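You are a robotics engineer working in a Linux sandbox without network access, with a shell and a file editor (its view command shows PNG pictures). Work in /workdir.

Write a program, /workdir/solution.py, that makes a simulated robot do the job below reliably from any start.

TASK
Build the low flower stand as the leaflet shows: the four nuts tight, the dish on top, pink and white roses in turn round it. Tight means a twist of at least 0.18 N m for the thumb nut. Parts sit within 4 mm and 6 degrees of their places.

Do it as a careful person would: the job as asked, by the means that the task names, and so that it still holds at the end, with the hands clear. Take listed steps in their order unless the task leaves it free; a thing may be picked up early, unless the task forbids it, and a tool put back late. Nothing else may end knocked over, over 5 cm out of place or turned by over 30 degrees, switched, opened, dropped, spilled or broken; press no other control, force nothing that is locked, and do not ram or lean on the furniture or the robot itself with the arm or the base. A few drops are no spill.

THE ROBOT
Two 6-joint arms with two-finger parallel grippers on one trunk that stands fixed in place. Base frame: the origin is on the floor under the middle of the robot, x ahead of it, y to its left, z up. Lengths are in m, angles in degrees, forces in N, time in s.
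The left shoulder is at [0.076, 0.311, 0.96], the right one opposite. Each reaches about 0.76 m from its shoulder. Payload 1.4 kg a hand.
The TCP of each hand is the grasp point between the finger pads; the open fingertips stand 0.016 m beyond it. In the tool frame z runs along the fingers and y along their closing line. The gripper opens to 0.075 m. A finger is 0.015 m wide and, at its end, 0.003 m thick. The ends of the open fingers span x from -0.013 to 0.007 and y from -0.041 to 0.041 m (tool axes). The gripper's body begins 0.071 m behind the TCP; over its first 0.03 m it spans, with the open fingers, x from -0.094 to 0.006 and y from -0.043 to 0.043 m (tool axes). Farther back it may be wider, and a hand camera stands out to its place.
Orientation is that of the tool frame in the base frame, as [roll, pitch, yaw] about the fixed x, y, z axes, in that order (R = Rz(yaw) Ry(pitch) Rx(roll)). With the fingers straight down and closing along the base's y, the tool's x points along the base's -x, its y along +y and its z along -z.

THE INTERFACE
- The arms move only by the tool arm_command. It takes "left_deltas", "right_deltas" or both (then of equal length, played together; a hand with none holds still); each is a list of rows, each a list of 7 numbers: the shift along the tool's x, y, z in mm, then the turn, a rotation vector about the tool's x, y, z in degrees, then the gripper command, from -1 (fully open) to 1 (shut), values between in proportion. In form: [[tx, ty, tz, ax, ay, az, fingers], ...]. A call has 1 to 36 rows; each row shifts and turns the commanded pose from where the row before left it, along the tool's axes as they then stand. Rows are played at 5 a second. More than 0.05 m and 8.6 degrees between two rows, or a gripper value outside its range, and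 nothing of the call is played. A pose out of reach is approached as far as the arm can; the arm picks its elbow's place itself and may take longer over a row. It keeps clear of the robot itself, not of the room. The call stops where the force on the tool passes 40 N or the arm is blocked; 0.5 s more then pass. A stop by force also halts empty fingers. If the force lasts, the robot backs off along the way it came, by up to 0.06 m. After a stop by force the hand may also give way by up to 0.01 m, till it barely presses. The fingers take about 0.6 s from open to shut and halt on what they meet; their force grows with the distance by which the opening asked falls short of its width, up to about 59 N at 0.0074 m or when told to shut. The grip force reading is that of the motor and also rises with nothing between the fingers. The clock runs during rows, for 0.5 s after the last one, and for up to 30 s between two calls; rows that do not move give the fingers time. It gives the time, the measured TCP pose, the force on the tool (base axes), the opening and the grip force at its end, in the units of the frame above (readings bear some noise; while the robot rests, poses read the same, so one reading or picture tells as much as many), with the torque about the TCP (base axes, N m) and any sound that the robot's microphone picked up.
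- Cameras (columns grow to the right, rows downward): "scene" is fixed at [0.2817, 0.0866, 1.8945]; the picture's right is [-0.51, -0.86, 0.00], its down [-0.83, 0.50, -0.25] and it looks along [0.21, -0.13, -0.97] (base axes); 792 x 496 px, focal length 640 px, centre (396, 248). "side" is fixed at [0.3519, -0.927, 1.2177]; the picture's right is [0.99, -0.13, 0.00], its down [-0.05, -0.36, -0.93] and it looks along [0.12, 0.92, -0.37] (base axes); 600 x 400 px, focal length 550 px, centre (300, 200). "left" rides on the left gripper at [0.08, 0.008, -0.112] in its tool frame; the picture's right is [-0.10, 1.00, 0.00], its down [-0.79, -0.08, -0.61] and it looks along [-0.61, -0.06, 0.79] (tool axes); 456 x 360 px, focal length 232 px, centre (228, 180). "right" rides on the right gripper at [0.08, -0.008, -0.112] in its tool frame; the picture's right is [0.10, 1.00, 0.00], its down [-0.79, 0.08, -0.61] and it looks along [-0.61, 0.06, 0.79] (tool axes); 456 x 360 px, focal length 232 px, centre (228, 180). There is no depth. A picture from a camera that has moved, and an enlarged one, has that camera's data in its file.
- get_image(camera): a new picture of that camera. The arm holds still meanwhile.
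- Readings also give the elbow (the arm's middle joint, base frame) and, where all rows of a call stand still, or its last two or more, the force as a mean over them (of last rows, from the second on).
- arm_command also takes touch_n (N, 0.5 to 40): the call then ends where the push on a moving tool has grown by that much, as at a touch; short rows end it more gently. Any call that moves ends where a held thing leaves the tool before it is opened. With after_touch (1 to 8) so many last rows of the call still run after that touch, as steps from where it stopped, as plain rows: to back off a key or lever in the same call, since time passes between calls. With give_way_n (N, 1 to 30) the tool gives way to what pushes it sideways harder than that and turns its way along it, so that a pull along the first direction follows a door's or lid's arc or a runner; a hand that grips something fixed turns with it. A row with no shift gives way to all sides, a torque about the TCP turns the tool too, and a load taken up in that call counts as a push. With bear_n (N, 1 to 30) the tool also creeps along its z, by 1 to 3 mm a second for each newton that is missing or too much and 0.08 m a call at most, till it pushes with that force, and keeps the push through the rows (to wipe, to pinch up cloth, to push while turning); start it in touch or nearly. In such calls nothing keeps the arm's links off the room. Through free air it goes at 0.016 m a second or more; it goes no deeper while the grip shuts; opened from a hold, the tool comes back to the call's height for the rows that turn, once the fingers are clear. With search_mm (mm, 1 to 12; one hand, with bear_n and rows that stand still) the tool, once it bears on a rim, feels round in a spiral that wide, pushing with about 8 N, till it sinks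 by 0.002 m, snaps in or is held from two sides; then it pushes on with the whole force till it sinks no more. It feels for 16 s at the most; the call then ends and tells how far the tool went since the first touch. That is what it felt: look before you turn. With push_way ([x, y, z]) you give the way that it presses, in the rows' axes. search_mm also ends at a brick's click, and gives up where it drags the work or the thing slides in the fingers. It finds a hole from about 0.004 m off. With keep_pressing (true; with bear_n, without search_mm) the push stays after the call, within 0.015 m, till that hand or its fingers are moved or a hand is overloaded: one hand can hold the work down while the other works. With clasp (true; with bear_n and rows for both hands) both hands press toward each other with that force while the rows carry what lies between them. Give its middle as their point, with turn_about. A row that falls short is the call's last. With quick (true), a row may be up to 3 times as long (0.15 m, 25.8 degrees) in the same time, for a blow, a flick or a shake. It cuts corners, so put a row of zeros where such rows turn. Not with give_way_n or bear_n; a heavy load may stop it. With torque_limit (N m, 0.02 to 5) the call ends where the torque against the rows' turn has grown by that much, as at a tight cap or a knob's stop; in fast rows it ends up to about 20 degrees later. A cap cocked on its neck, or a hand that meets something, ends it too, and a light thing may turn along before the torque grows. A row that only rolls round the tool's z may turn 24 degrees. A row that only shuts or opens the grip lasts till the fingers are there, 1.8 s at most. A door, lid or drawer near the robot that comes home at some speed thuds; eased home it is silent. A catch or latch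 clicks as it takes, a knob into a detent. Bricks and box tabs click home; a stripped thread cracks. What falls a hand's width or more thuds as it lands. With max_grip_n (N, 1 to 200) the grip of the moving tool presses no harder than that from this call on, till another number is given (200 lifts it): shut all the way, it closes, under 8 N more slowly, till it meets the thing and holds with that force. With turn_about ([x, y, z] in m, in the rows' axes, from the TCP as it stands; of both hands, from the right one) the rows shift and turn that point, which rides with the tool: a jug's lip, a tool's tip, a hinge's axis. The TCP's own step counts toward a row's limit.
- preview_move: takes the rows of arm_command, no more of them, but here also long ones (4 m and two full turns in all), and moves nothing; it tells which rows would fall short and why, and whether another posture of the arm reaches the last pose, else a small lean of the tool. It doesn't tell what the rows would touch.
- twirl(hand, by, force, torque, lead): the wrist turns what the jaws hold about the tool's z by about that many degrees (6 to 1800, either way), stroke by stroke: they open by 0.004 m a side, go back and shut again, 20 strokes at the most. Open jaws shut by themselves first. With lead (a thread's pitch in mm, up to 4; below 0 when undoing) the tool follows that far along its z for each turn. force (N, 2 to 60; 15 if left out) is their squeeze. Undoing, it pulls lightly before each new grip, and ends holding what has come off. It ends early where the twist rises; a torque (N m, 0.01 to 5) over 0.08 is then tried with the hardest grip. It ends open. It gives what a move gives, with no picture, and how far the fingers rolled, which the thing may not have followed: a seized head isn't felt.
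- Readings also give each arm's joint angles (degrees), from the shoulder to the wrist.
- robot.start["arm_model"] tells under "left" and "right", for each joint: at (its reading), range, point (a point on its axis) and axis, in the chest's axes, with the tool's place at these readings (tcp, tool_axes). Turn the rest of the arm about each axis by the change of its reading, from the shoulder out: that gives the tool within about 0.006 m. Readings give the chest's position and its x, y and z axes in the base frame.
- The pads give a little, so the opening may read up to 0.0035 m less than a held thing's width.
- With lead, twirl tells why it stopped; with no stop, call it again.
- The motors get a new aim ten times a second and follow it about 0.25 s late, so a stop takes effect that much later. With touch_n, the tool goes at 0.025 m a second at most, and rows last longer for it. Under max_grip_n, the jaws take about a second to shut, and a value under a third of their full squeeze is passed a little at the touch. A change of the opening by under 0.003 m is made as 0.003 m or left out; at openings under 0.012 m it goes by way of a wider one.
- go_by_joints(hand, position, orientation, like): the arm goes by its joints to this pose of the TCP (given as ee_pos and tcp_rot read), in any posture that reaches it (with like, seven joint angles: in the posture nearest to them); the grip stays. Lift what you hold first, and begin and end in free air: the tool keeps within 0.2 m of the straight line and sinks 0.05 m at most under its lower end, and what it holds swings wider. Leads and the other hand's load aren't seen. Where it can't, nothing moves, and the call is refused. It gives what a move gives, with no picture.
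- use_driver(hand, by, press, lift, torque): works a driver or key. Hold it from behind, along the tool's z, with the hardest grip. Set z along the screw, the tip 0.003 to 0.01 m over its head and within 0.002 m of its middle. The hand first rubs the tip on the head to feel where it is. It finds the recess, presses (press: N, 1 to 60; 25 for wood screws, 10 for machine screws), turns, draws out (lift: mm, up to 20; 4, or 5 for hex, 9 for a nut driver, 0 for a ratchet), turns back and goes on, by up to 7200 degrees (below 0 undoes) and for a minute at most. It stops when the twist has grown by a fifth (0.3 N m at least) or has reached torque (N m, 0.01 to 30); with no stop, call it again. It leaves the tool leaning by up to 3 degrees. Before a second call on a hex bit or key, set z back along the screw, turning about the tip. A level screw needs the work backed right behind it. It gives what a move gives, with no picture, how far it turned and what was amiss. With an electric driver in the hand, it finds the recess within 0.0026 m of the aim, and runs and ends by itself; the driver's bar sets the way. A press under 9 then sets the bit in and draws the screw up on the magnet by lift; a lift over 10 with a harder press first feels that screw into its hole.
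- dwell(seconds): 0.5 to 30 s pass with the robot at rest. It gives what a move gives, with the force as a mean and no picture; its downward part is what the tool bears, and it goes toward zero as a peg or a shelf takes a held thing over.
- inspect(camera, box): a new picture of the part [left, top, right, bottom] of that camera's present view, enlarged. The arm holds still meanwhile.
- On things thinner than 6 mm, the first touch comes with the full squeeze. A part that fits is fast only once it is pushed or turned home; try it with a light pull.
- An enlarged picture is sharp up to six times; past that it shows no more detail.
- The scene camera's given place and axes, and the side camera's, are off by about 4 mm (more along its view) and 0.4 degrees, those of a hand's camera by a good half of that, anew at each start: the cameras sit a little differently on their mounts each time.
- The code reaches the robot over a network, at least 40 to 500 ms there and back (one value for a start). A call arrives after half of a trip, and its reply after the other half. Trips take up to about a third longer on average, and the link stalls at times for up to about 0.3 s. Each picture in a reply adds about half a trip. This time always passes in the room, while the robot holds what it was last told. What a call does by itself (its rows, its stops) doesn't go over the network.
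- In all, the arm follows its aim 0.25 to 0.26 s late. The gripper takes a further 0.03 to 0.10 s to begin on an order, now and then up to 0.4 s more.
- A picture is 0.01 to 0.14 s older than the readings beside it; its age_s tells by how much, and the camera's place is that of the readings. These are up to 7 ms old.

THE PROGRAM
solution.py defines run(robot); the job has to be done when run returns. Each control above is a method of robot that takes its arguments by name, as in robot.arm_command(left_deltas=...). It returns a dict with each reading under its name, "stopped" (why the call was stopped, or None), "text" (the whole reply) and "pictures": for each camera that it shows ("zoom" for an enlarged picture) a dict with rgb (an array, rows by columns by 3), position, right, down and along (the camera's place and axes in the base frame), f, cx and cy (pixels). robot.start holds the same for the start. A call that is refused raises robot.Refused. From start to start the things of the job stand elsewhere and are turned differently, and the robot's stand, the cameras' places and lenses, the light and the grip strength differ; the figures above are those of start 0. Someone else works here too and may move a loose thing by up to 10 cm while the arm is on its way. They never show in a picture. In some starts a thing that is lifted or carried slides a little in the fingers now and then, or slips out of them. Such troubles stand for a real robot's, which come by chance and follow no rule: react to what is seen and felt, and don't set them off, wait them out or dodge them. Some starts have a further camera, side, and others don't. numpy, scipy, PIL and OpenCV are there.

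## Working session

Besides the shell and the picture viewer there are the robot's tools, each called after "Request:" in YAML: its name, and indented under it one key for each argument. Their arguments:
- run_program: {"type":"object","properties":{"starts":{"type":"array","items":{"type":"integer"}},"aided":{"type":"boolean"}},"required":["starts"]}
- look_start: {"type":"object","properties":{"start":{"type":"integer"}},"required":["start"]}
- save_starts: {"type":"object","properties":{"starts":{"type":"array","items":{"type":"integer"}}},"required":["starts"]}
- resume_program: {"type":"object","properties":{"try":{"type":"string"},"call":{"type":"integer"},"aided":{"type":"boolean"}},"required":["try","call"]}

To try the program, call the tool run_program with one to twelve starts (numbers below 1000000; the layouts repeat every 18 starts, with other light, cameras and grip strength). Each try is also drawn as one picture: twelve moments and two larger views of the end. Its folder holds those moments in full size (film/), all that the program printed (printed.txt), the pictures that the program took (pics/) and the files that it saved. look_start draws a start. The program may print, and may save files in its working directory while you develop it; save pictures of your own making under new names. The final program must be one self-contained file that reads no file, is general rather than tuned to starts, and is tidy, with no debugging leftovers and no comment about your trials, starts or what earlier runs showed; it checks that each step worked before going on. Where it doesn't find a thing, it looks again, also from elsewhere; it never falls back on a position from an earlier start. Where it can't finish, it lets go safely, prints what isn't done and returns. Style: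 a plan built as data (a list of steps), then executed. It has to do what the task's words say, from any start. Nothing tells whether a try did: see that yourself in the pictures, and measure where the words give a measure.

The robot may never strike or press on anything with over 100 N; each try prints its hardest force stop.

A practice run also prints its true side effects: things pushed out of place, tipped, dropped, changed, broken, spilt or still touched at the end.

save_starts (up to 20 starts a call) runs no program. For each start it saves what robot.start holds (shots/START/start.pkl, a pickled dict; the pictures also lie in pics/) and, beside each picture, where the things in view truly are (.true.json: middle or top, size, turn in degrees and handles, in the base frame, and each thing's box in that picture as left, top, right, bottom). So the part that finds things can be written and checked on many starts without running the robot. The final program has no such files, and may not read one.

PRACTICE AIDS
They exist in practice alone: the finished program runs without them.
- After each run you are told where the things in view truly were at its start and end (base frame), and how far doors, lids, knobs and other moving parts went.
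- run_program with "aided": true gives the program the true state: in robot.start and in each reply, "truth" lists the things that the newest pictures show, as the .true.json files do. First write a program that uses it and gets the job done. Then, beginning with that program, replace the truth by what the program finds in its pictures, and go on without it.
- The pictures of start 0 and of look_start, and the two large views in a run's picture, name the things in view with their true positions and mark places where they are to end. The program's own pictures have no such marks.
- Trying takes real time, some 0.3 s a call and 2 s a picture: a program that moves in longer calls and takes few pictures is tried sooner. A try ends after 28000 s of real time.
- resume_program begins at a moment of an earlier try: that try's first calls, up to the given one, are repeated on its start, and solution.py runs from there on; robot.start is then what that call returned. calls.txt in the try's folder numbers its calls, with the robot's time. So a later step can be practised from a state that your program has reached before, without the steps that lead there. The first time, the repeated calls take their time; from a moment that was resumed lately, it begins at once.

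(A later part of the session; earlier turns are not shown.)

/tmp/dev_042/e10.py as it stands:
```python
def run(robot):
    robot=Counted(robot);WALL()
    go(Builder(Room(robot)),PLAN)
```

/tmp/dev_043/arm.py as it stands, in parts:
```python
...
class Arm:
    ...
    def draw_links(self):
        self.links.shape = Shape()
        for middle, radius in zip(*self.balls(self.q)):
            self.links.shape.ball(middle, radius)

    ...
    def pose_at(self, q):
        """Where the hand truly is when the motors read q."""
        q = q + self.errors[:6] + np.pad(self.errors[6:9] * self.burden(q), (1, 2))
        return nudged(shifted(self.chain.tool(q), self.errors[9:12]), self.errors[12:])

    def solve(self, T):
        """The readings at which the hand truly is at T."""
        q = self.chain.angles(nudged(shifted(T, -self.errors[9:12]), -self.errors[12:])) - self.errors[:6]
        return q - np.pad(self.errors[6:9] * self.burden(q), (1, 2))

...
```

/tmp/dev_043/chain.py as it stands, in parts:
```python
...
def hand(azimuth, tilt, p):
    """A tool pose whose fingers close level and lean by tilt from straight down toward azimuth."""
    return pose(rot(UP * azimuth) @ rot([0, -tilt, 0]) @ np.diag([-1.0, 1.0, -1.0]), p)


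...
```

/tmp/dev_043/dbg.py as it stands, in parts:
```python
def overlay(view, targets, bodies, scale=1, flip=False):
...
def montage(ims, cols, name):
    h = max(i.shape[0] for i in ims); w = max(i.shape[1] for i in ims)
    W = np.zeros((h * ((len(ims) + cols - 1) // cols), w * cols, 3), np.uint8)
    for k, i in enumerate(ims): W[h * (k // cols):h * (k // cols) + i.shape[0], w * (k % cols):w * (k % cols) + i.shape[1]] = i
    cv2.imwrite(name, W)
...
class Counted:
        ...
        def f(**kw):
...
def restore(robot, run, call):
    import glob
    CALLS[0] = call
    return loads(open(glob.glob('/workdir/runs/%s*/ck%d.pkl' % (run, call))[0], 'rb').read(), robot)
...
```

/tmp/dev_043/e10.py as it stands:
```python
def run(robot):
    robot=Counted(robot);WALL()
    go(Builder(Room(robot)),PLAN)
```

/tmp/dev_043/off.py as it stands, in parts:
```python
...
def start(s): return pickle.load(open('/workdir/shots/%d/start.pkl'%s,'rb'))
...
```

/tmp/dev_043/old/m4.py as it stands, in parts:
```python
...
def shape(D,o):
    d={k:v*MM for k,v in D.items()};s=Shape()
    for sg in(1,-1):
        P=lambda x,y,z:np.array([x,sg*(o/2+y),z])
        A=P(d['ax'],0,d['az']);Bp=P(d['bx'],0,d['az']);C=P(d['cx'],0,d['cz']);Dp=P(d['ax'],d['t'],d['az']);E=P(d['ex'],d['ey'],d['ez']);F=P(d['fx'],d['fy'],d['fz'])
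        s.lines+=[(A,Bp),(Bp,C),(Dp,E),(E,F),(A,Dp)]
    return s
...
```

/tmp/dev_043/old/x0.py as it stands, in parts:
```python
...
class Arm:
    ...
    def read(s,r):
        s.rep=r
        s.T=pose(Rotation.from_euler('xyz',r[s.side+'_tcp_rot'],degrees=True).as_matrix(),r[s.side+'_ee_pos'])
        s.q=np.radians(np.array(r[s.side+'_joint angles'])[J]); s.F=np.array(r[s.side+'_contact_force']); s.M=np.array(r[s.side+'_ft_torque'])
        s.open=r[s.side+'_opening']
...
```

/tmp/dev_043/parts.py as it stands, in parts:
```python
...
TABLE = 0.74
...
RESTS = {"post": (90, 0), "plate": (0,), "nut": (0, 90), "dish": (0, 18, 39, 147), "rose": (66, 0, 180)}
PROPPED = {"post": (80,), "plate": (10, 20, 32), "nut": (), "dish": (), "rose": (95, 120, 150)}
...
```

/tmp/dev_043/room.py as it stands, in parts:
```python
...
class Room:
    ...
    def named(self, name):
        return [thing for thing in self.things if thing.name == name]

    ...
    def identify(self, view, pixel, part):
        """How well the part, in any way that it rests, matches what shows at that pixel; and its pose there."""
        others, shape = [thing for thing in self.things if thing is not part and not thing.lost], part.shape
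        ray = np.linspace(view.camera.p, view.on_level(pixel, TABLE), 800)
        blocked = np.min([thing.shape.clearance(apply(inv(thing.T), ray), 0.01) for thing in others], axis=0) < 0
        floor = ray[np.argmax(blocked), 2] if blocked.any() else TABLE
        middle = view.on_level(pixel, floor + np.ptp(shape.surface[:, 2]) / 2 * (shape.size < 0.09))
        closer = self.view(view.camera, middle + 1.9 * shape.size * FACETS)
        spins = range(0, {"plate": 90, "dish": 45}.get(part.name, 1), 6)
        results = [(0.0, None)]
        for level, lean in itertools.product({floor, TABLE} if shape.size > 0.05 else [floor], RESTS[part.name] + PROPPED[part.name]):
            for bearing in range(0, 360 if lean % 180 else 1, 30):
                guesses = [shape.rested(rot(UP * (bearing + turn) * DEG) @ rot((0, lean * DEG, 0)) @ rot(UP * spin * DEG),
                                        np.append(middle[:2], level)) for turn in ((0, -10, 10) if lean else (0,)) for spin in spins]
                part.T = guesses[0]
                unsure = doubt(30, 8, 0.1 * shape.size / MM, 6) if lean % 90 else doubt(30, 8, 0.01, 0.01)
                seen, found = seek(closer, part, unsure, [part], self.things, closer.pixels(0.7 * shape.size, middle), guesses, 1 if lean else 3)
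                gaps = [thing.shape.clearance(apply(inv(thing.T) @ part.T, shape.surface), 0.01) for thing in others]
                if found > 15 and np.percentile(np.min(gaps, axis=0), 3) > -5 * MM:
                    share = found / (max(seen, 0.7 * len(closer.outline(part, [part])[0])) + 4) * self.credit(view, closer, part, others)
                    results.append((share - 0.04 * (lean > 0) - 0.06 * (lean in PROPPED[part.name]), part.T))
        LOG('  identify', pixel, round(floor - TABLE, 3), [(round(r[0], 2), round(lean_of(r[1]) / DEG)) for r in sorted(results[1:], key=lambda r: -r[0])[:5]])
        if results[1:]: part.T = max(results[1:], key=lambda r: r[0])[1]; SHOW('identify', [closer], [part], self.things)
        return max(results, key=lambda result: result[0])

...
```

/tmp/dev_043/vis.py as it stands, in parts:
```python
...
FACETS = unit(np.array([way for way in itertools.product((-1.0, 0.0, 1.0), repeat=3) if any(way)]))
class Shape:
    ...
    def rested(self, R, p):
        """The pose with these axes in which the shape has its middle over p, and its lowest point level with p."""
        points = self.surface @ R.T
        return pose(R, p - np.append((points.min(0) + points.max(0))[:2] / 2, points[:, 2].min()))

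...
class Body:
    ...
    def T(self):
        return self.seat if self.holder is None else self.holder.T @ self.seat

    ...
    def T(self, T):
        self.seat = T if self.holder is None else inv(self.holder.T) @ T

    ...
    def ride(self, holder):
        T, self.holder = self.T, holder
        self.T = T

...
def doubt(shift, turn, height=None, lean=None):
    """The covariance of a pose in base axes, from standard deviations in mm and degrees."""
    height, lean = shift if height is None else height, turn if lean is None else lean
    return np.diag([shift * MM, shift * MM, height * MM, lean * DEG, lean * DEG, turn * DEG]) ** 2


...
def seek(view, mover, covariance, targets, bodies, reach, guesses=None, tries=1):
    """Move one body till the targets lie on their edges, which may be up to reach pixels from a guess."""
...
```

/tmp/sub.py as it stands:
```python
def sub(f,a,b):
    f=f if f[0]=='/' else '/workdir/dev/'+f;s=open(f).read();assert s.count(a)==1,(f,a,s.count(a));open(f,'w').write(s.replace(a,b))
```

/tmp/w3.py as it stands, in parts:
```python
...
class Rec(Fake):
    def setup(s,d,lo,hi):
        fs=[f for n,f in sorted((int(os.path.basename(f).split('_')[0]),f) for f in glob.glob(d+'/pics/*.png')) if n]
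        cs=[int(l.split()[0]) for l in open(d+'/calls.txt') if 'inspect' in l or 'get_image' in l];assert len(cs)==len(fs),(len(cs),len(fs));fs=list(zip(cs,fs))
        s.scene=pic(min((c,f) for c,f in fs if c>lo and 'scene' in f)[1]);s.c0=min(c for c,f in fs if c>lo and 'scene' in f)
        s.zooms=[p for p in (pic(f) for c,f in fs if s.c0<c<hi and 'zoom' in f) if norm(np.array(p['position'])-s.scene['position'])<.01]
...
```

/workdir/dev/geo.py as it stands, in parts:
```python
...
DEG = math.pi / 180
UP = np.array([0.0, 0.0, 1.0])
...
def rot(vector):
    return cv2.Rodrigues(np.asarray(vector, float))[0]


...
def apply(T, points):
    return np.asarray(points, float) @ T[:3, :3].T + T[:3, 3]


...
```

```bash
cd /workdir; grep -n "SEARCH post\|RELAY post\|DROP post\|TRUTH" runs/033_start59/log.txt runs/039_start70/log.txt runs/041_start6[57]/log.txt runs/041_start7[346]/log.txt runs/029_start4[1-5]/log.txt | grep -v "TRUTH.*0.979\|TRUTH.*0.928" | cut -c1-230 | head -70; sed -n 55,66p runs/043_start59/calls.txt | cut -c1-150; cat dev/off.py | head -75
```

```text
runs/033_start59/log.txt:58:[45 97] RELAY post [ 0.48 -0.59  0.75] 90
runs/033_start59/log.txt:69:[63 128] SEARCH post scene [0.   0.22 0.91] (array([ 0.48, -0.58,  0.75]), 89)
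runs/033_start59/log.txt:309:[251 460] RELAY post [0.55 0.6  0.75] 88
runs/033_start59/log.txt:336:[279 483] SEARCH post scene [0.   0.37 0.42 0.38 0.17 0.22 0.18] (array([0.9 , 0.65, 0.74]), 90)
runs/033_start59/log.txt:349:[285 483] SEARCH post scene [0.   0.6  0.46 0.51 0.31 0.67 0.58] (array([0.6 , 0.35, 0.75]), 92)
runs/039_start70/log.txt:664:[342 762] RELAY post [0.44 0.42 0.75] 90
runs/039_start70/log.txt:671:[359 787] RELAY post [0.32 0.48 0.75] 90
runs/039_start70/log.txt:682:[376 813] SEARCH post scene [0.   0.84] (array([0.42, 0.51, 0.75]), 89)
runs/039_start70/log.txt:765:[432 939] RELAY post [0.32 0.51 0.75] 90
runs/039_start70/log.txt:776:[449 958] SEARCH post scene [0.   0.85] (array([0.33, 0.5 , 0.76]), 85)
runs/039_start70/log.txt:811:[491 1015] SEARCH post scene [0.   0.85] (array([0.33, 0.5 , 0.76]), 85)
runs/039_start70/log.txt:832:[515 1049] SEARCH post scene [0.   0.85] (array([0.33, 0.5 , 0.76]), 85)
runs/039_start70/log.txt:867:[557 1106] SEARCH post scene [0.   0.85] (array([0.33, 0.5 , 0.76]), 85)
runs/039_start70/log.txt:886:[579 1134] SEARCH post scene [0.   0.85] (array([0.33, 0.5 , 0.76]), 85)
runs/039_start70/log.txt:905:[601 1163] SEARCH post scene [0.   0.85] (array([0.33, 0.5 , 0.76]), 85)
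runs/039_start70/log.txt:927:[621 1192] SEARCH post scene [0.   0.85] (array([0.33, 0.5 , 0.76]), 85)
runs/041_start65/log.txt:127:[99 236] DROP post 6 12 [0.3957, 0.1323, 1.0999]
runs/041_start65/log.txt:128:[101 238] TRUTH [[0.554, 0.175, 0.84], [0.501, 0.162, 0.84], [0.452, 0.15, 0.84], [0.424, 0.143, 0.861]]
runs/041_start65/log.txt:143:[118 249] SEARCH post scene [0.   0.46 0.3  0.5  0.3  0.42 0.53] (array([ 0.29, -0.71,  0.74]), 79)
runs/041_start65/log.txt:146:[119 249] SEARCH post scene [0.   0.42] (array([0.38, 0.12, 0.79]), 90)
runs/041_start65/log.txt:154:[125 279] SEARCH post left [0.   0.63] (array([0.55, 0.08, 0.79]), 76)
runs/041_start65/log.txt:175:[146 307] SEARCH post scene [0.   0.45 0.29 0.49 0.53 0.43 0.52] (array([0.5 , 0.11, 0.92]), 0)
runs/041_start65/log.txt:176:[146 307] SEARCH post scene [0] None
runs/041_start65/log.txt:184:[152 328] SEARCH post left [0.   0.42] (array([ 0.4 , -0.01,  0.79]), 90)
runs/041_start65/log.txt:195:[161 348] SEARCH post right [0.   0.33 0.57] (array([ 0.62, -0.  ,  0.78]), 79)
runs/041_start65/log.txt:210:[171 369] SEARCH post left [0.   0.18 0.45 0.44 0.53] (array([0.71, 0.16, 0.76]), 67)
runs/041_start65/log.txt:227:[182 392] SEARCH post right [0.   0.5  0.46 0.38 0.47 0.5 ] (array([0.67, 0.1 , 0.79]), 73)
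runs/041_start65/log.txt:242:[198 410] SEARCH post scene [0.   0.44 0.46 0.5  0.53 0.4  0.53] (array([0.5 , 0.11, 0.92]), 0)
runs/041_start65/log.txt:243:[198 410] SEARCH post scene [0] None
runs/041_start65/log.txt:251:[204 430] SEARCH post left [0.  0.3] (array([0.59, 0.07, 0.79]), 90)
runs/041_start65/log.txt:262:[213 451] SEARCH post right [0.   0.32 0.55] (array([ 0.64, -0.13,  0.78]), 77)
runs/041_start65/log.txt:277:[223 471] SEARCH post left [0.   0.22 0.47 0.43 0.56] (array([0.67, 0.14, 0.79]), 71)
runs/041_start65/log.txt:294:[234 495] SEARCH post right [0.   0.62 0.45 0.37 0.42 0.5 ] (array([0.43, 0.22, 0.75]), 76)
runs/041_start65/log.txt:310:[254 530] SEARCH post scene [0.   0.4  0.45 0.29 0.51] (array([ 0.47, -0.79,  0.75]), 90)
runs/041_start65/log.txt:311:[254 530] SEARCH post scene [0] None
runs/041_start65/log.txt:321:[260 548] SEARCH post left [0.   0.56 0.43] (array([0.58, 0.03, 0.8 ]), 75)
runs/041_start65/log.txt:334:[269 570] SEARCH post right [0.   0.4  0.56 0.54] (array([0.57, 0.47, 0.75]), 90)
runs/041_start65/log.txt:345:[277 591] SEARCH post left [0.   0.13 0.48] (array([0.55, 0.07, 0.79]), 80)
runs/041_start65/log.txt:358:[286 611] SEARCH post right [0.   0.61 0.39 0.53] (array([0.42, 0.22, 0.75]), 75)
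runs/041_start65/log.txt:375:[306 642] SEARCH post scene [0.   0.48 0.45 0.29 0.5 ] (array([ 0.47, -0.79,  0.75]), 90)
runs/041_start65/log.txt:376:[306 642] SEARCH post scene [0] None
runs/041_start65/log.txt:386:[312 660] SEARCH post left [0.   0.51 0.48] (array([0.54, 0.04, 0.81]), 75)
runs/041_start65/log.txt:399:[321 682] SEARCH post right [0.   0.38 0.64 0.32] (array([0.44, 0.27, 0.76]), 71)
runs/041_start65/log.txt:416:[341 712] SEARCH post scene [0.   0.43 0.47 0.46 0.5 ] (array([ 0.47, -0.79,  0.75]), 90)
runs/041_start65/log.txt:417:[341 712] SEARCH post scene [0] None
runs/041_start65/log.txt:427:[347 729] SEARCH post left [0.   0.65 0.46] (array([0.52, 0.13, 0.8 ]), 80)
runs/041_start65/log.txt:444:[364 744] SEARCH post scene [0.   0.42 0.3  0.54 0.49 0.41 0.33] (array([0.5 , 0.11, 0.92]), 0)
runs/041_start65/log.txt:445:[364 744] SEARCH post scene [0] None
runs/041_start65/log.txt:450:[366 758] TRUTH [[0.554, 0.175, 0.84], [0.501, 0.162, 0.84], [0.452, 0.15, 0.84], [0.424, 0.143, 0.861]]
runs/041_start65/log.txt:468:[382 787] DROP post 8 14 [0.5794, 0.0575, 0.9855]
runs/041_start65/log.txt:469:[384 789] TRUTH [[0.553, 0.175, 0.84], [0.501, 0.162, 0.84], [0.624, 0.098, 0.746], [0.061, 0.258, 0.04]]
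runs/041_start65/log.txt:474:[396 800] SEARCH post scene [0.   0.83] (array([0.53, 0.11, 0.75]), 90)
runs/041_start65/log.txt:490:[408 828] RELAY post [0.32 0.47 0.75] 90
runs/041_start65/log.txt:500:[425 853] SEARCH post scene [0.   0.88] (array([0.32, 0.47, 0.75]), 90)
runs/041_start65/log.txt:791:[582 1131] RELAY post [0.32 0.47 0.75] 90
runs/041_start65/log.txt:801:[598 1158] SEARCH post scene [0.   0.76] (array([0.46, 0.47, 0.75]), 90)
runs/041_start65/log.txt:818:[632 1175] TRUTH [[0.553, 0.175, 0.84], [0.501, 0.162, 0.84], [0.418, 0.478, 0.746], [0.061, 0.26, 0.04]]
runs/041_start65/log.txt:834:[648 1201] DROP post 3 9 [0.4639, 0.0794, 0.9953]
runs/041_start65/log.txt:835:[650 1203] TRUTH [[0.553, 0.175, 0.84], [0.403, 0.086, 0.746], [0.418, 0.478, 0.746], [0.062, 0.26, 0.04]]
runs/041_start65/log.txt:840:[662 1214] SEARCH post scene [0.   0.79] (array([0.32, 0.05, 0.75]), 78)
runs/041_start65/log.txt:996:[752 1398] RELAY post [0.32 0.47 0.75] 90
runs/041_start65/log.txt:1006:[769 1429] SEARCH post scene [0.   0.81] (array([0.5 , 0.48, 0.75]), 90)
runs/041_start65/log.txt:1118:[877 1571] TRUTH [[0.474, -0.066, 0.836], [0.411, 0.48, 0.758], [0.418, 0.478, 0.746], [0.062, 0.262, 0.039]]
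runs/041_start67/log.txt:58:[46 115] DROP post 11 17 [0.5772, 0.0662, 1.0664]
runs/041_start67/log.txt:59:[48 117] TRUTH [[0.636, 0.161, 0.84], [0.583, 0.17, 0.84], [0.529, 0.179, 0.84], [0.654, 0.103, 0.746]]
runs/041_start67/log.txt:64:[60 131] SEARCH post scene [0.   0.81] (array([0.56, 0.12, 0.74]), 81)
runs/041_start67/log.txt:81:[104 185] TRUTH [[0.636, 0.161, 0.84], [0.583, 0.17, 0.84], [0.529, 0.179, 0.84], [0.654, 0.103, 0.746]]
runs/041_start67/log.txt:100:[123 232] DROP post 13 19 [0.6062, -0.0635, 0.9581]
runs/041_start67/log.txt:101:[125 234] TRUTH [[0.636, 0.161, 0.84], [0.583, 0.17, 0.84], [0.517, -0.155, 0.756], [0.654, 0.103, 0.746]]
runs/041_start67/log.txt:108:[138 250] SEARCH post scene [0.   0.47 0.82] (array([0.56, 0.12, 0.74]), 81)
55 134.5 s arm_command
56 134.8 s get_image
57 135.4 s inspect
58 136.1 s inspect
59 136.7 s inspect
60 137.3 s inspect
61 138.0 s get_image
62 138.7 s inspect
63 141.2 s arm_command
64 142.3 s go_by_joints
65 148.2 s arm_command
66 148.5 s inspect
"""offline helpers: exec(open('/workdir/dev/off.py').read())"""
import runpy,os,json,glob,sys
os.chdir('/tmp')
exec(compile(open('/workdir/solution.py').read(),'/workdir/solution.py','exec'))
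def start(s): return pickle.load(open('/workdir/shots/%d/start.pkl'%s,'rb'))
class Fake:
    class Refused(Exception): pass
    def __init__(s,st):
        s.start=st;s.t=0;s.op={a:.075 for a in('left','right')};s.width=0;s.rows=0
        s.T={a:pose(Rotation.from_euler('xyz',st[a+'_tcp_rot'],degrees=True).as_matrix(),st[a+'_ee_pos']) for a in('left','right')}
    def reply(s):
        r=dict(clock=s.t,stopped=None,text='',pictures={})
        for a,T in s.T.items(): r.update({a+'_ee_pos':T[:3,3].copy(),a+'_tcp_rot':Rotation.from_matrix(T[:3,:3]).as_euler('xyz',degrees=True),a+'_opening':s.op[a],a+'_contact_force':[0,0,0],a+'_ft_torque':[0,0,0],a+'_gripper_force':59})
        return r
    def arm_command(s,**k):
        for a in s.T:
            for r in k.get(a+'_deltas',[]):
                r=np.array(r);m=3 if k.get("quick") else 1;assert norm(r[:3])<=50*m and norm(r[3:6])<=8.6*m and abs(r[6])<=1
                s.T[a]=s.T[a]@pose(rot(r[3:6]*DEG),r[:3]*MM);s.t+=.2;s.op[a]=max((1-r[6])/2*.075,s.width)
        s.t+=.8;return s.reply()
    def go_by_joints(s,hand,position,orientation):
        s.T[hand]=pose(Rotation.from_euler('xyz',orientation,degrees=True).as_matrix(),position);s.t+=1;return s.reply()
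    def dwell(s,seconds): s.t+=seconds;return s.reply()
    def get_image(s,camera): return dict(pictures=s.start['pictures'])
class Tape:
    def __init__(s,t): s.t=list(t)
    def inspect(s,**k): return dict(pictures={n:dict(p,rgb=cv2.imdecode(p['rgb'],1)) for n,p in s.t.pop(0).items()})
    get_image=inspect
def untape(run,call):
    name,state,tape=pickle.load(open(glob.glob('/workdir/runs/%s*/lk%d.pkl'%(run,call))[0],'rb'))
    a,k=loads(state,Tape(tape));return name,a,k
def layout(s):
    """a Work on a perfect, blind robot, with the things of saved start s"""
    fake=Fake(start(s));w=Builder(Room(fake));room=w.room;f='/tmp/lay%d.pkl'%s
    if not os.path.exists(f):
        v=room.view(room.scene);tr=json.load(open(glob.glob('/workdir/shots/%d/pics/*scene.true.json'%s)[0]))
        tr=tr if isinstance(tr,list) else next(x for x in tr.values() if isinstance(x,list))
        get=lambda n:np.array([t['centre'] for t in tr if n in t['name']]);turn=lambda n:next(t['yaw'] for t in tr if n in t['name'])*DEG
        def put(n,p,yaw): t=room.add(n);t.T=upright((p[0],p[1],TABLE),yaw);return t
        put('dish',get('dish')[0],turn('dish')+math.pi/2);put('plate',get('plate')[0],turn('plate'));put('post rack',get('post').mean(0),turn('post')+math.pi/2);put('rose rack',get('rose').mean(0),turn('rose'))
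        for p in get('nut'): put('nut',p,0)
        b=room.add('base')
        if not room.find(b,v,norm(GRID-[.55,.02])<.07): b.T=upright((.54,0,TABLE));print('base guessed',s)
        while len(room.named('nut'))<4:
            n=room.add('nut')
            if not room.find(n,v): n.T=upright((.3+.06*(len(room.named('nut'))-3),.42,TABLE));print('nut guessed',s)
        if not room.find(room.add('leaflet'),v,(norm(GRID)>norm(b.p[:2]))&(norm(GRID-b.p[:2])<.45)): room.things.pop();print('no leaflet',s)
        pickle.dump([(t.name,t.T) for t in room.things if not t.holder],open(f,'wb'));room.things=[]
    for n,T in pickle.load(open(f,'rb')): room.add(n).T=T
    for i,r in enumerate(room.named('rose')): r.tint='pink' if sum(o.p[0]<r.p[0] for o in room.named('rose') if norm(o.p-r.p)<.065 and abs((inv(r.T)@o.T)[1,3])>.04) else 'white'
    room.map_table(room.view(room.scene))
    w.sockets=sorted(SOCKETS,key=lambda k:-norm(apply(w.base.T,k)[:2]))
    return w,fake
def blind():
    def look(self,arms,points=None,free=None):
        r=getattr(self.robot,"_r",self.robot);r.t+=.7*len(arms);return {(None,t):(200,200) for t in self.things}
    Room.look=look;Room.find_fingers=lambda s,a:True;Room.slide_of=lambda s,a:0
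    Handling.sits=lambda s,p,g,l=1:True
    Arm.bear=lambda s,steps,point,dither=1,**k:s.play([s.solve(shifted(T,UP*f[2]*.0005))+s.offset(s.q) for T,f in steps],**k)
    grip=Handling.grip;R=lambda s:getattr(s.room.robot,"_r",s.room.robot)
    def gr(self,o): R(self).width=(o.grip.width-.5)*MM;grip(self,o)
    Handling.grip=gr
    tg=Builder.tighten
    Builder.tighten=lambda s,a,p:tg(s,a,p[:4]) or True
    Builder.nut_height=lambda s,a,n,p:n.p[2]-p[2,3]
    def review(s):
        s.park_both()
        for t in s.things:
            if t.lost:
                t.lost=False;l=min(RESTS[t.name] if t.name!='rose' else (66,180),key=lambda l:abs(l-lean_of(t.T)/DEG));b=math.atan2(t.T[1,2],t.T[0,2]) if l else yaw_of(t.T)
                t.T=t.shape.rested(rot(UP*b)@rot((0,l*DEG,0)),np.append(apply(t.T,t.shape.bounds[0])[:2],TABLE))
    Room.review=review
    Arm.offset=lambda s,q,force=0:s.trim
```

```bash
cd /workdir; export OMP_NUM_THREADS=1; ./mk.sh work.py e10.py; cat > /tmp/w4.py <<'EOF'
src=open('/tmp/w3.py').read().split('for d in sys.argv')[0];exec(src)
def case(d,ck,c,pixel,name='post'):
    D='/workdir/runs/'+d
    rec=Rec(start(0));w=restore(rec,d,ck);room=w.room
    rec.setup(D,c-1,c+12)
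    part=room.named(name)[0];part.ride(None);part.lost=True
    for a in room.arms: a.q=a.solve(a.rest);a.hand.T=a.pose_at(a.q);a.draw_links()
    view=room.view(room.scene);room.earlier=view.smooth
    t=time.time();s,T=room.identify(view,pixel,part)
    print(d,c,round(s,2),T[:3,3].round(3),T[:3,2].round(2),round(time.time()-t,1),open('log.txt').read().split('\n')[-2])
    return room,part,view
if __name__=='__main__' and len(sys.argv)==1:
    case('043_start59',28,61,(425,58))
EOF
python /tmp/w4.py; grep -n -B4 "SEARCH post" runs/033_start59/log.txt runs/039_start70/log.txt runs/041_start6[57]/log.txt runs/041_start7[346]/log.txt | grep -A1 "identify.*(0\.[6-9]" | cut -c1-220 | head -70
```

```text
043_start59 61 0.68 [ 0.51 -0.41  0.74] [-0.29 -0.94  0.19] 0.8 [28 0]   identify (425, 58) 0.0 [(0.68, 79), (0.47, 83), (0.3, 90), (0.24, 90), (0.17, 90)]
runs/033_start59/log.txt-68-[63 128]   identify (424, 56) 0.0 [(0.91, 89), (0.84, 94), (0.84, 0), (0.08, 90)]
runs/033_start59/log.txt:69:[63 128] SEARCH post scene [0.   0.22 0.91] (array([ 0.48, -0.58,  0.75]), 89)
--
runs/033_start59/log.txt-346-[284 483]   identify (282, 345) 0.0 [(0.67, 92), (0.32, 88)]
runs/033_start59/log.txt-347-[284 483]   peak (416, 309) 19.7
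--
runs/039_start70/log.txt-681-[376 813]   identify (643, 200) 0.0 [(0.84, 89), (0.82, 81), (0.11, 88), (0.1, 92)]
runs/039_start70/log.txt:682:[376 813] SEARCH post scene [0.   0.84] (array([0.42, 0.51, 0.75]), 89)
--
runs/039_start70/log.txt-775-[449 958]   identify (623, 166) 0.0 [(0.85, 85), (0.83, 92)]
runs/039_start70/log.txt:776:[449 958] SEARCH post scene [0.   0.85] (array([0.33, 0.5 , 0.76]), 85)
--
runs/039_start70/log.txt-810-[491 1015]   identify (623, 166) 0.0 [(0.85, 85), (0.83, 92)]
runs/039_start70/log.txt:811:[491 1015] SEARCH post scene [0.   0.85] (array([0.33, 0.5 , 0.76]), 85)
--
runs/039_start70/log.txt-831-[515 1049]   identify (623, 166) 0.0 [(0.85, 85), (0.83, 92)]
runs/039_start70/log.txt:832:[515 1049] SEARCH post scene [0.   0.85] (array([0.33, 0.5 , 0.76]), 85)
--
runs/039_start70/log.txt-866-[557 1106]   identify (623, 166) 0.0 [(0.85, 85), (0.83, 92)]
runs/039_start70/log.txt:867:[557 1106] SEARCH post scene [0.   0.85] (array([0.33, 0.5 , 0.76]), 85)
--
runs/039_start70/log.txt-885-[579 1134]   identify (623, 166) 0.0 [(0.85, 85), (0.83, 92)]
runs/039_start70/log.txt:886:[579 1134] SEARCH post scene [0.   0.85] (array([0.33, 0.5 , 0.76]), 85)
--
runs/039_start70/log.txt-904-[601 1163]   identify (623, 166) 0.0 [(0.85, 85), (0.83, 92)]
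runs/039_start70/log.txt:905:[601 1163] SEARCH post scene [0.   0.85] (array([0.33, 0.5 , 0.76]), 85)
--
runs/039_start70/log.txt-926-[621 1192]   identify (623, 166) 0.0 [(0.85, 85), (0.83, 92)]
runs/039_start70/log.txt:927:[621 1192] SEARCH post scene [0.   0.85] (array([0.33, 0.5 , 0.76]), 85)
--
runs/041_start65/log.txt-153-[125 279]   identify (286, 101) 0.04 [(0.63, 76), (0.54, 85), (0.51, 80), (0.46, 90), (0.42, 78)]
runs/041_start65/log.txt:154:[125 279] SEARCH post left [0.   0.63] (array([0.55, 0.08, 0.79]), 76)
--
runs/041_start65/log.txt-396-[320 682]   identify (375, 158) 0.0 [(0.64, 71), (0.47, 80), (0.29, 90), (0.29, 76), (0.27, 90)]
runs/041_start65/log.txt-397-[320 682]   peak (288, 127) 8.2
--
runs/041_start65/log.txt-424-[346 729]   identify (286, 100) 0.039 [(0.65, 80), (0.54, 75), (0.46, 77), (0.31, 76), (0.3, 79)]
runs/041_start65/log.txt-425-[346 729]   peak (171, 123) 4.4
--
runs/041_start65/log.txt-473-[396 800]   identify (376, 200) 0.0 [(0.83, 90), (0.81, 90), (0.81, 86), (0.2, 90), (0.16, 90)]
runs/041_start65/log.txt:474:[396 800] SEARCH post scene [0.   0.83] (array([0.53, 0.11, 0.75]), 90)
--
runs/041_start65/log.txt-499-[425 853]   identify (219, 182) 0.0 [(0.88, 90), (0.86, 90), (0.73, 82), (0.64, 82), (0.08, 90)]
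runs/041_start65/log.txt:500:[425 853] SEARCH post scene [0.   0.88] (array([0.32, 0.47, 0.75]), 90)
--
runs/041_start65/log.txt-800-[598 1158]   identify (220, 182) 0.0 [(0.76, 90), (0.74, 82), (0.72, 90), (0.65, 81), (0.09, 90)]
runs/041_start65/log.txt:801:[598 1158] SEARCH post scene [0.   0.76] (array([0.46, 0.47, 0.75]), 90)
--
runs/041_start65/log.txt-839-[662 1214]   identify (334, 252) 0.0 [(0.79, 78), (0.74, 80), (0.6, 90), (0.55, 90), (0.25, 0)]
runs/041_start65/log.txt:840:[662 1214] SEARCH post scene [0.   0.79] (array([0.32, 0.05, 0.75]), 78)
--
runs/041_start65/log.txt-1005-[769 1429]   identify (217, 182) 0.0 [(0.81, 90), (0.73, 90), (0.7, 81), (0.29, 81), (0.15, 90)]
runs/041_start65/log.txt:1006:[769 1429] SEARCH post scene [0.   0.81] (array([0.5 , 0.48, 0.75]), 90)
--
runs/041_start67/log.txt-63-[60 131]   identify (497, 311) 0.0 [(0.81, 81), (0.78, 81), (0.11, 79)]
runs/041_start67/log.txt:64:[60 131] SEARCH post scene [0.   0.81] (array([0.56, 0.12, 0.74]), 81)
--
runs/041_start67/log.txt-107-[138 250]   identify (498, 312) 0.0 [(0.82, 81), (0.78, 82), (0.27, 0), (0.06, 79)]
runs/041_start67/log.txt:108:[138 250] SEARCH post scene [0.   0.47 0.82] (array([0.56, 0.12, 0.74]), 81)
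--
runs/041_start67/log.txt-147-[213 362]   identify (395, 254) 0.0 [(0.82, 90), (0.81, 90), (0.79, 88), (0.35, 76), (0.17, 90)]
runs/041_start67/log.txt:148:[213 362] SEARCH post scene [0.   0.82] (array([0.42, 0.07, 0.75]), 90)
--
runs/041_start67/log.txt-171-[239 426]   identify (608, 103) 0.0 [(0.88, 90), (0.84, 90), (0.66, 80), (0.16, 82), (0.11, 90)]
runs/041_start67/log.txt:172:[239 426] SEARCH post scene [0.   0.88] (array([0.32, 0.55, 0.75]), 90)
--
runs/041_start67/log.txt-224-[297 567]   identify (606, 99) 0.0 [(0.88, 90), (0.82, 90), (0.17, 83), (0.16, 90), (0.15, 81)]
runs/041_start67/log.txt:225:[297 567] SEARCH post scene [0.   0.88] (array([0.3 , 0.55, 0.75]), 90)
--
runs/041_start67/log.txt-308-[369 744]   identify (496, 309) 0.0 [(0.8, 73), (0.79, 79), (0.35, 0), (0.06, 77)]
```

```bash
cd /workdir; export OMP_NUM_THREADS=1; python - <<'EOF'
exec(open('/tmp/sub.py').read())
sub('dev/room.py','''        results = [(0.0, None)]
        for level, lean''','''        turns, results = sorted(range(-14, 15, 2), key=abs) if part.name == "post" else (0, -10, 10), [(0.0, None)]
        for level, lean''')
sub('dev/room.py','for turn in ((0, -10, 10) if lean else (0,)) for spin in spins]','for turn in (turns if lean else (0,)) for spin in spins]')
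sub('dev/room.py','results.append((share - 0.04 * (lean > 0) - 0.06 * (lean in PROPPED[part.name]), part.T))','results.append((share - 0.04 * (lean != RESTS[part.name][0]) - 0.06 * (lean in PROPPED[part.name]), part.T))')
EOF
./mk.sh work.py e10.py
cat > /tmp/w5.py <<'EOF'
import sys;sys.argv.append('x');exec(open('/tmp/w4.py').read())
def prev(d,c):
    L=[l.split() for l in open('/workdir/runs/'+d+'/calls.txt')]
    g=max(int(l[0]) for l in L if l[3]=='get_image' and int(l[0])<c)
    ck=max(int(f.split('ck')[-1][:-4]) for f in glob.glob('/workdir/runs/'+d+'/ck*.pkl') if int(f.split('ck')[-1][:-4])<c)
    return ck,g
for d,c,px in [('043_start59',62,(425,58)),('033_start59',63,(424,56)),('039_start70',376,(643,200)),('039_start70',449,(623,166)),('041_start65',396,(376,200)),('041_start65',425,(219,182)),('041_start65',598,(220,182)),('041_start65',662,(334,252)),('041_start65',769,(217,182)),('041_start67',60,(497,311)),('041_start67',213,(395,254)),('041_start67',239,(608,103)),('041_start67',369,(496,309))]:
    try: case(d,*prev(d,c),px)
    except Exception as e: print(d,c,repr(e))
EOF
python /tmp/w5.py
```

```text
043_start59 61 0.68 [ 0.51 -0.41  0.74] [-0.29 -0.94  0.19] 0.8 [28 0]   identify (425, 58) 0.0 [(0.68, 79), (0.47, 83), (0.3, 90), (0.24, 90), (0.17, 90)]
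033_start59 61 0.9 [ 0.48 -0.58  0.75] [-0.01  1.    0.  ] 0.9 [28 0]   identify (424, 56) 0.0 [(0.9, 90), (0.84, 81), (0.84, 90), (0.84, 0), (0.76, 80)]
039_start70 375 0.86 [0.42 0.51 0.75] [0.92 0.38 0.  ] 0.8 [68 0]   identify (643, 200) 0.0 [(0.86, 90), (0.84, 90), (0.77, 77), (0.76, 79), (0.11, 90)]
039_start70 448 0.85 [0.33 0.51 0.75] [ 1. -0.  0.] 0.8 [411 0]   identify (623, 166) 0.0 [(0.85, 90), (0.83, 90), (0.21, 82), (0.17, 83)]
041_start65 395 0.83 [0.53 0.11 0.75] [ 0.98 -0.2   0.  ] 0.8 [366 0]   identify (376, 200) 0.0 [(0.83, 90), (0.81, 90), (0.75, 77), (0.26, 79), (0.17, 90)]
041_start65 424 0.88 [0.32 0.47 0.75] [1. 0. 0.] 0.8 [366 0]   identify (219, 182) 0.0 [(0.88, 90), (0.86, 90), (0.75, 82), (0.66, 82), (0.07, 76)]
041_start65 597 0.76 [0.49 0.47 0.75] [-0.98 -0.14  0.13] 0.8 [366 0]   identify (220, 182) 0.0 [(0.76, 83), (0.76, 90), (0.71, 90), (0.66, 81), (0.22, 79)]
041_start65 661 0.79 [0.32 0.05 0.75] [0.94 0.29 0.17] 0.8 [632 0]   identify (334, 252) 0.0 [(0.79, 80), (0.76, 80), (0.6, 90), (0.54, 90), (0.25, 0)]
041_start65 768 0.74 [0.46 0.48 0.75] [-1.   -0.03 -0.  ] 0.8 [632 0]   identify (217, 182) 0.0 [(0.74, 90), (0.73, 90), (0.72, 82), (0.31, 81), (0.15, 90)]
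041_start67 59 0.84 [0.56 0.12 0.74] [ 0.98 -0.12  0.15] 0.8 [26 0]   identify (497, 311) 0.0 [(0.84, 81), (0.8, 81), (0.01, 80)]
041_start67 212 0.81 [ 0.42 -0.1   0.74] [-0.01  1.    0.04] 0.8 [182 0]   identify (395, 254) 0.0 [(0.81, 88), (0.8, 90), (0.78, 90), (0.46, 77), (0.13, 79)]
041_start67 238 0.88 [0.32 0.55 0.75] [ 1. -0. -0.] 0.8 [182 0]   identify (608, 103) 0.0 [(0.88, 90), (0.84, 90), (0.68, 80), (0.23, 90), (0.17, 82)]
041_start67 368 0.81 [0.56 0.12 0.74] [ 0.95 -0.15  0.29] 0.8 [330 0]   identify (496, 309) 0.0 [(0.81, 73), (0.81, 81), (0.36, 0), (0.2, 90), (0.19, 90)]Traceback (most recent call last):
  File "<stdin>", line 2, in <module>
  File "<string>", line 2, in sub
FileNotFoundError: [Errno 2] No such file or directory: '/workdir/dev/dev/room.py'
```

```bash
cd /workdir; export OMP_NUM_THREADS=1; python - <<'EOF'
exec(open('/tmp/sub.py').read())
sub('room.py','''        results = [(0.0, None)]
        for level, lean''','''        turns, results = sorted(range(-14, 15, 2), key=abs) if part.name == "post" else (0, -10, 10), [(0.0, None)]
        for level, lean''')
sub('room.py','for turn in ((0, -10, 10) if lean else (0,)) for spin in spins]','for turn in (turns if lean else (0,)) for spin in spins]')
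sub('room.py','results.append((share - 0.04 * (lean > 0) - 0.06 * (lean in PROPPED[part.name]), part.T))','results.append((share - 0.04 * (lean != RESTS[part.name][0]) - 0.06 * (lean in PROPPED[part.name]), part.T))')
EOF
./mk.sh work.py e10.py; rm -f /tmp/o3/d*.jpg; python /tmp/w5.py; W=1800 python mont.py /tmp/m.jpg 4 /tmp/o3/d*identify.jpg
```

```text
043_start59 61 0.83 [ 0.46 -0.58  0.74] [0.24 0.96 0.16] 1.3 [28 0]   identify (425, 58) 0.0 [(0.83, 81), (0.83, 81), (0.77, 83), (0.72, 81), (0.63, 90)]
033_start59 61 0.94 [ 0.48 -0.58  0.75] [-0.01  1.    0.  ] 1.3 [28 0]   identify (424, 56) 0.0 [(0.94, 90), (0.88, 90), (0.84, 81), (0.8, 0), (0.76, 80)]
039_start70 375 0.9 [0.42 0.51 0.75] [0.92 0.38 0.  ] 1.2 [68 0]   identify (643, 200) 0.0 [(0.9, 90), (0.88, 90), (0.76, 75), (0.76, 76), (0.76, 77)]
039_start70 448 0.89 [0.33 0.51 0.75] [ 1. -0.  0.] 1.2 [411 0]   identify (623, 166) 0.0 [(0.89, 90), (0.88, 90), (0.78, 77), (0.78, 78), (0.12, 90)]
041_start65 395 0.87 [0.53 0.11 0.75] [ 0.98 -0.2   0.  ] 1.1 [366 0]   identify (376, 200) 0.0 [(0.87, 90), (0.85, 90), (0.75, 77), (0.74, 80), (0.66, 75)]
041_start65 424 0.92 [0.32 0.47 0.75] [1. 0. 0.] 1.2 [366 0]   identify (219, 182) 0.0 [(0.92, 90), (0.9, 90), (0.76, 82), (0.75, 79), (0.14, 90)]
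041_start65 597 0.9 [0.49 0.47 0.75] [-1.   -0.05  0.  ] 1.2 [366 0]   identify (220, 182) 0.0 [(0.9, 90), (0.89, 90), (0.78, 80), (0.76, 83), (0.33, 90)]
041_start65 661 0.81 [0.47 0.11 0.75] [-0.91 -0.37  0.17] 1.1 [632 0]   identify (334, 252) 0.0 [(0.81, 80), (0.8, 79), (0.8, 79), (0.64, 90), (0.58, 90)]
041_start65 768 0.84 [0.5  0.48 0.75] [-1.   -0.03  0.  ] 1.2 [632 0]   identify (217, 182) 0.0 [(0.84, 90), (0.8, 90), (0.75, 80), (0.73, 80), (0.24, 90)]
041_start67 59 0.86 [0.56 0.12 0.75] [ 0.98 -0.13  0.18] 1.2 [26 0]   identify (497, 311) 0.0 [(0.86, 80), (0.81, 90), (0.81, 82), (0.77, 90), (0.04, 78)]
041_start67 212 0.85 [0.42 0.07 0.75] [ 0.02 -1.    0.  ] 1.2 [182 0]   identify (395, 254) 0.0 [(0.85, 90), (0.82, 90), (0.81, 81), (0.79, 67), (0.19, 90)]
041_start67 238 0.92 [0.32 0.55 0.75] [ 1. -0. -0.] 1.2 [182 0]   identify (608, 103) 0.0 [(0.92, 90), (0.88, 90), (0.78, 83), (0.77, 81), (0.27, 90)]
041_start67 368 0.83 [0.56 0.12 0.75] [ 1.   -0.09  0.  ] 1.2 [330 0]   identify (496, 309) 0.0 [(0.83, 90), (0.82, 82), (0.82, 90), (0.8, 79), (0.32, 0)]
```

View /tmp/m.jpg

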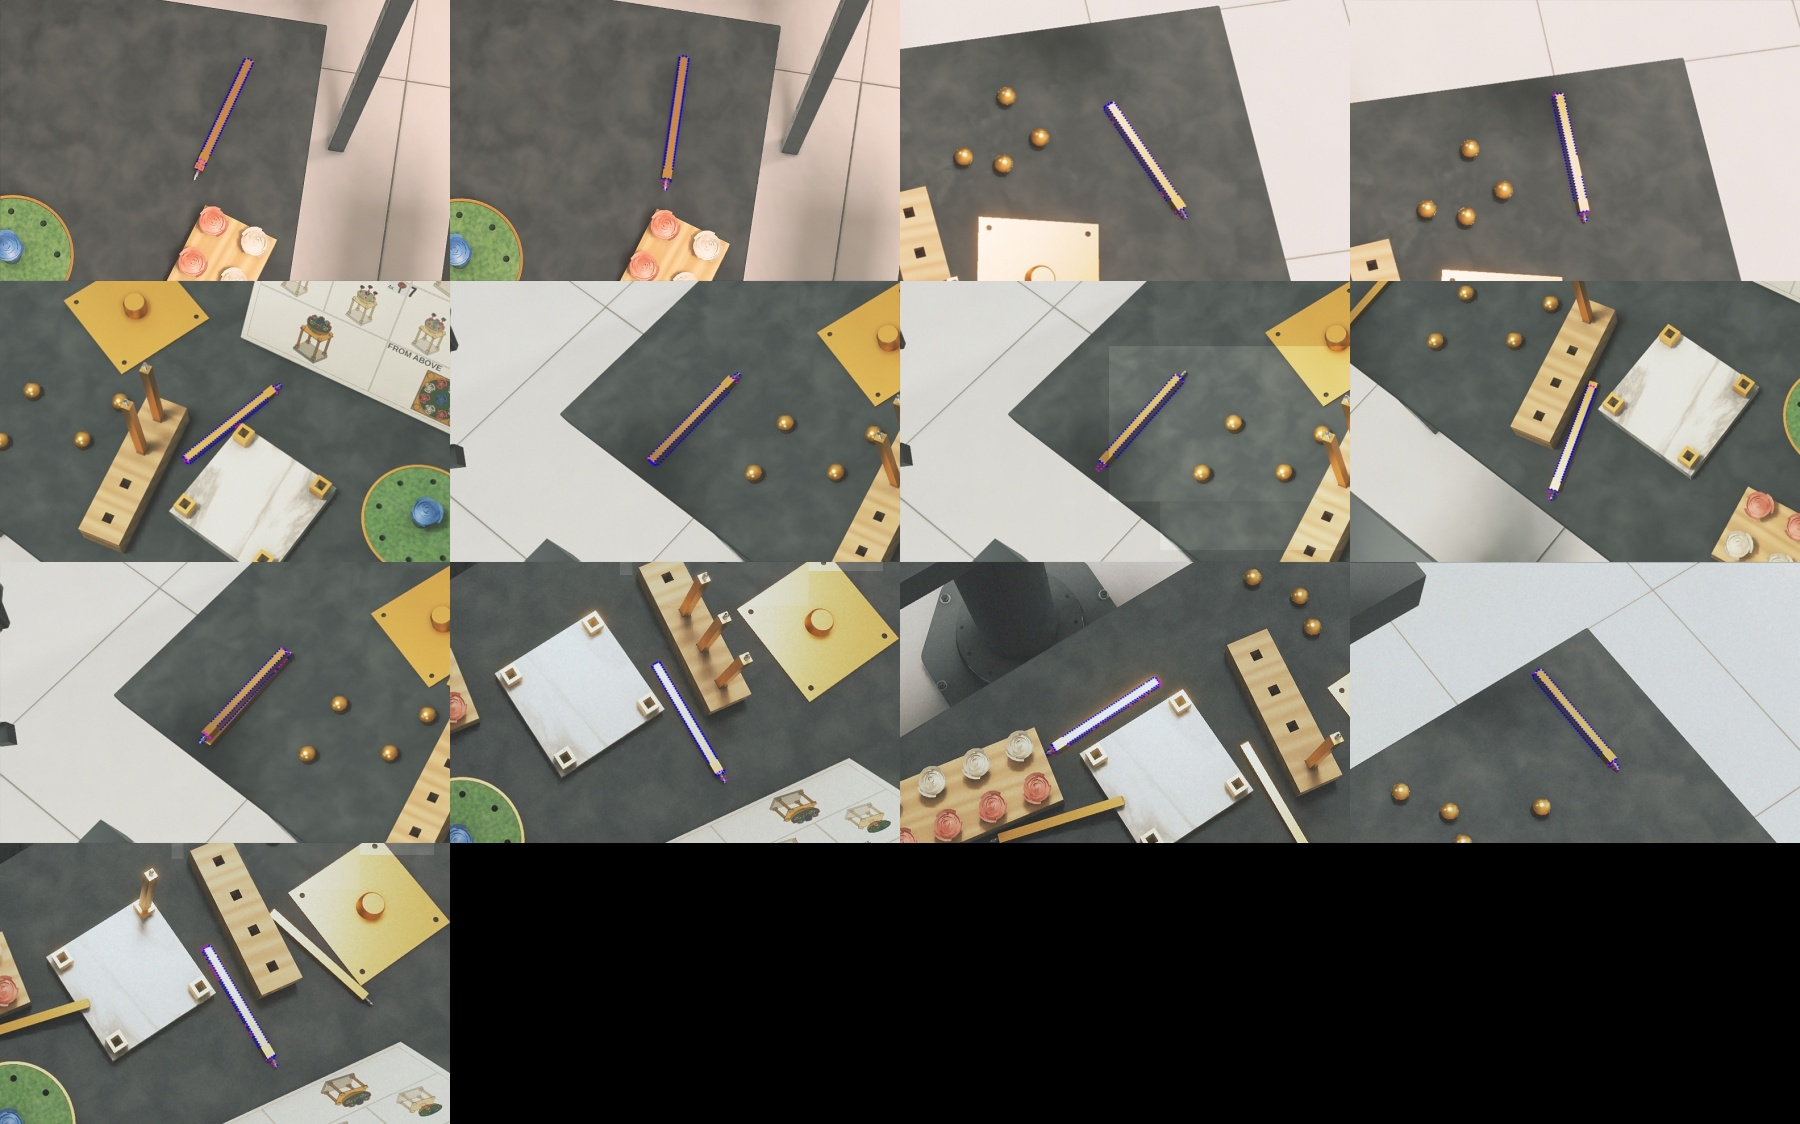

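```bash
cd /workdir; export OMP_NUM_THREADS=1; cat > /tmp/w6.py <<'EOF'
import sys;sys.argv.append('x');exec(open('/tmp/w5.py').read().split('for d,c,px')[0])
room,part,view=case('043_start59',28,61,(425,58))
T=part.T;b=math.atan2(T[1,2],T[0,2]);mid=apply(T,UP*.1)
closer=room.view(room.scene,mid+.11*FACETS);ims=[]
for db in (-2,0,2):
    part.T=part.shape.rested(rot(UP*(b+db*DEG))@rot((0,90*DEG,0)),np.append(mid[:2],TABLE))
    r=seek(closer,part,doubt(30,8,.01,.01),[part],room.things,60);print(r,part.T[:3,3],part.T[:3,0]);ims.append(overlay(closer,[part],room.things))
    r=seek(closer,part,doubt(30,8,.01,.01)+np.outer(np.r_[0,0,0,part.T[:3,2]],np.r_[0,0,0,part.T[:3,2]])*.1,[part],room.things,60);print(r,part.T[:3,3],part.T[:3,0])
ims.append(closer.rgb[:,:,::-1].astype(np.uint8))
montage(ims,2,'/tmp/m.jpg')
EOF
python /tmp/w6.py
```

```text
043_start59 61 0.83 [ 0.46 -0.58  0.74] [0.24 0.96 0.16] 1.6 [28 0]   identify (425, 58) 0.0 [(0.83, 81), (0.83, 81), (0.77, 83), (0.72, 81), (0.63, 90)]
(174, 136) [ 0.46 -0.58  0.75] [ 0.  0. -1.]
(227, 218) [ 0.46 -0.58  0.75] [ 0.13 -0.04 -0.99]
(174, 134) [ 0.46 -0.58  0.75] [ 0.  0. -1.]
(227, 218) [ 0.46 -0.58  0.75] [ 0.13 -0.04 -0.99]
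(174, 107) [ 0.46 -0.58  0.75] [ 0.  0. -1.]
(227, 219) [ 0.46 -0.58  0.75] [ 0.13 -0.04 -0.99]
```

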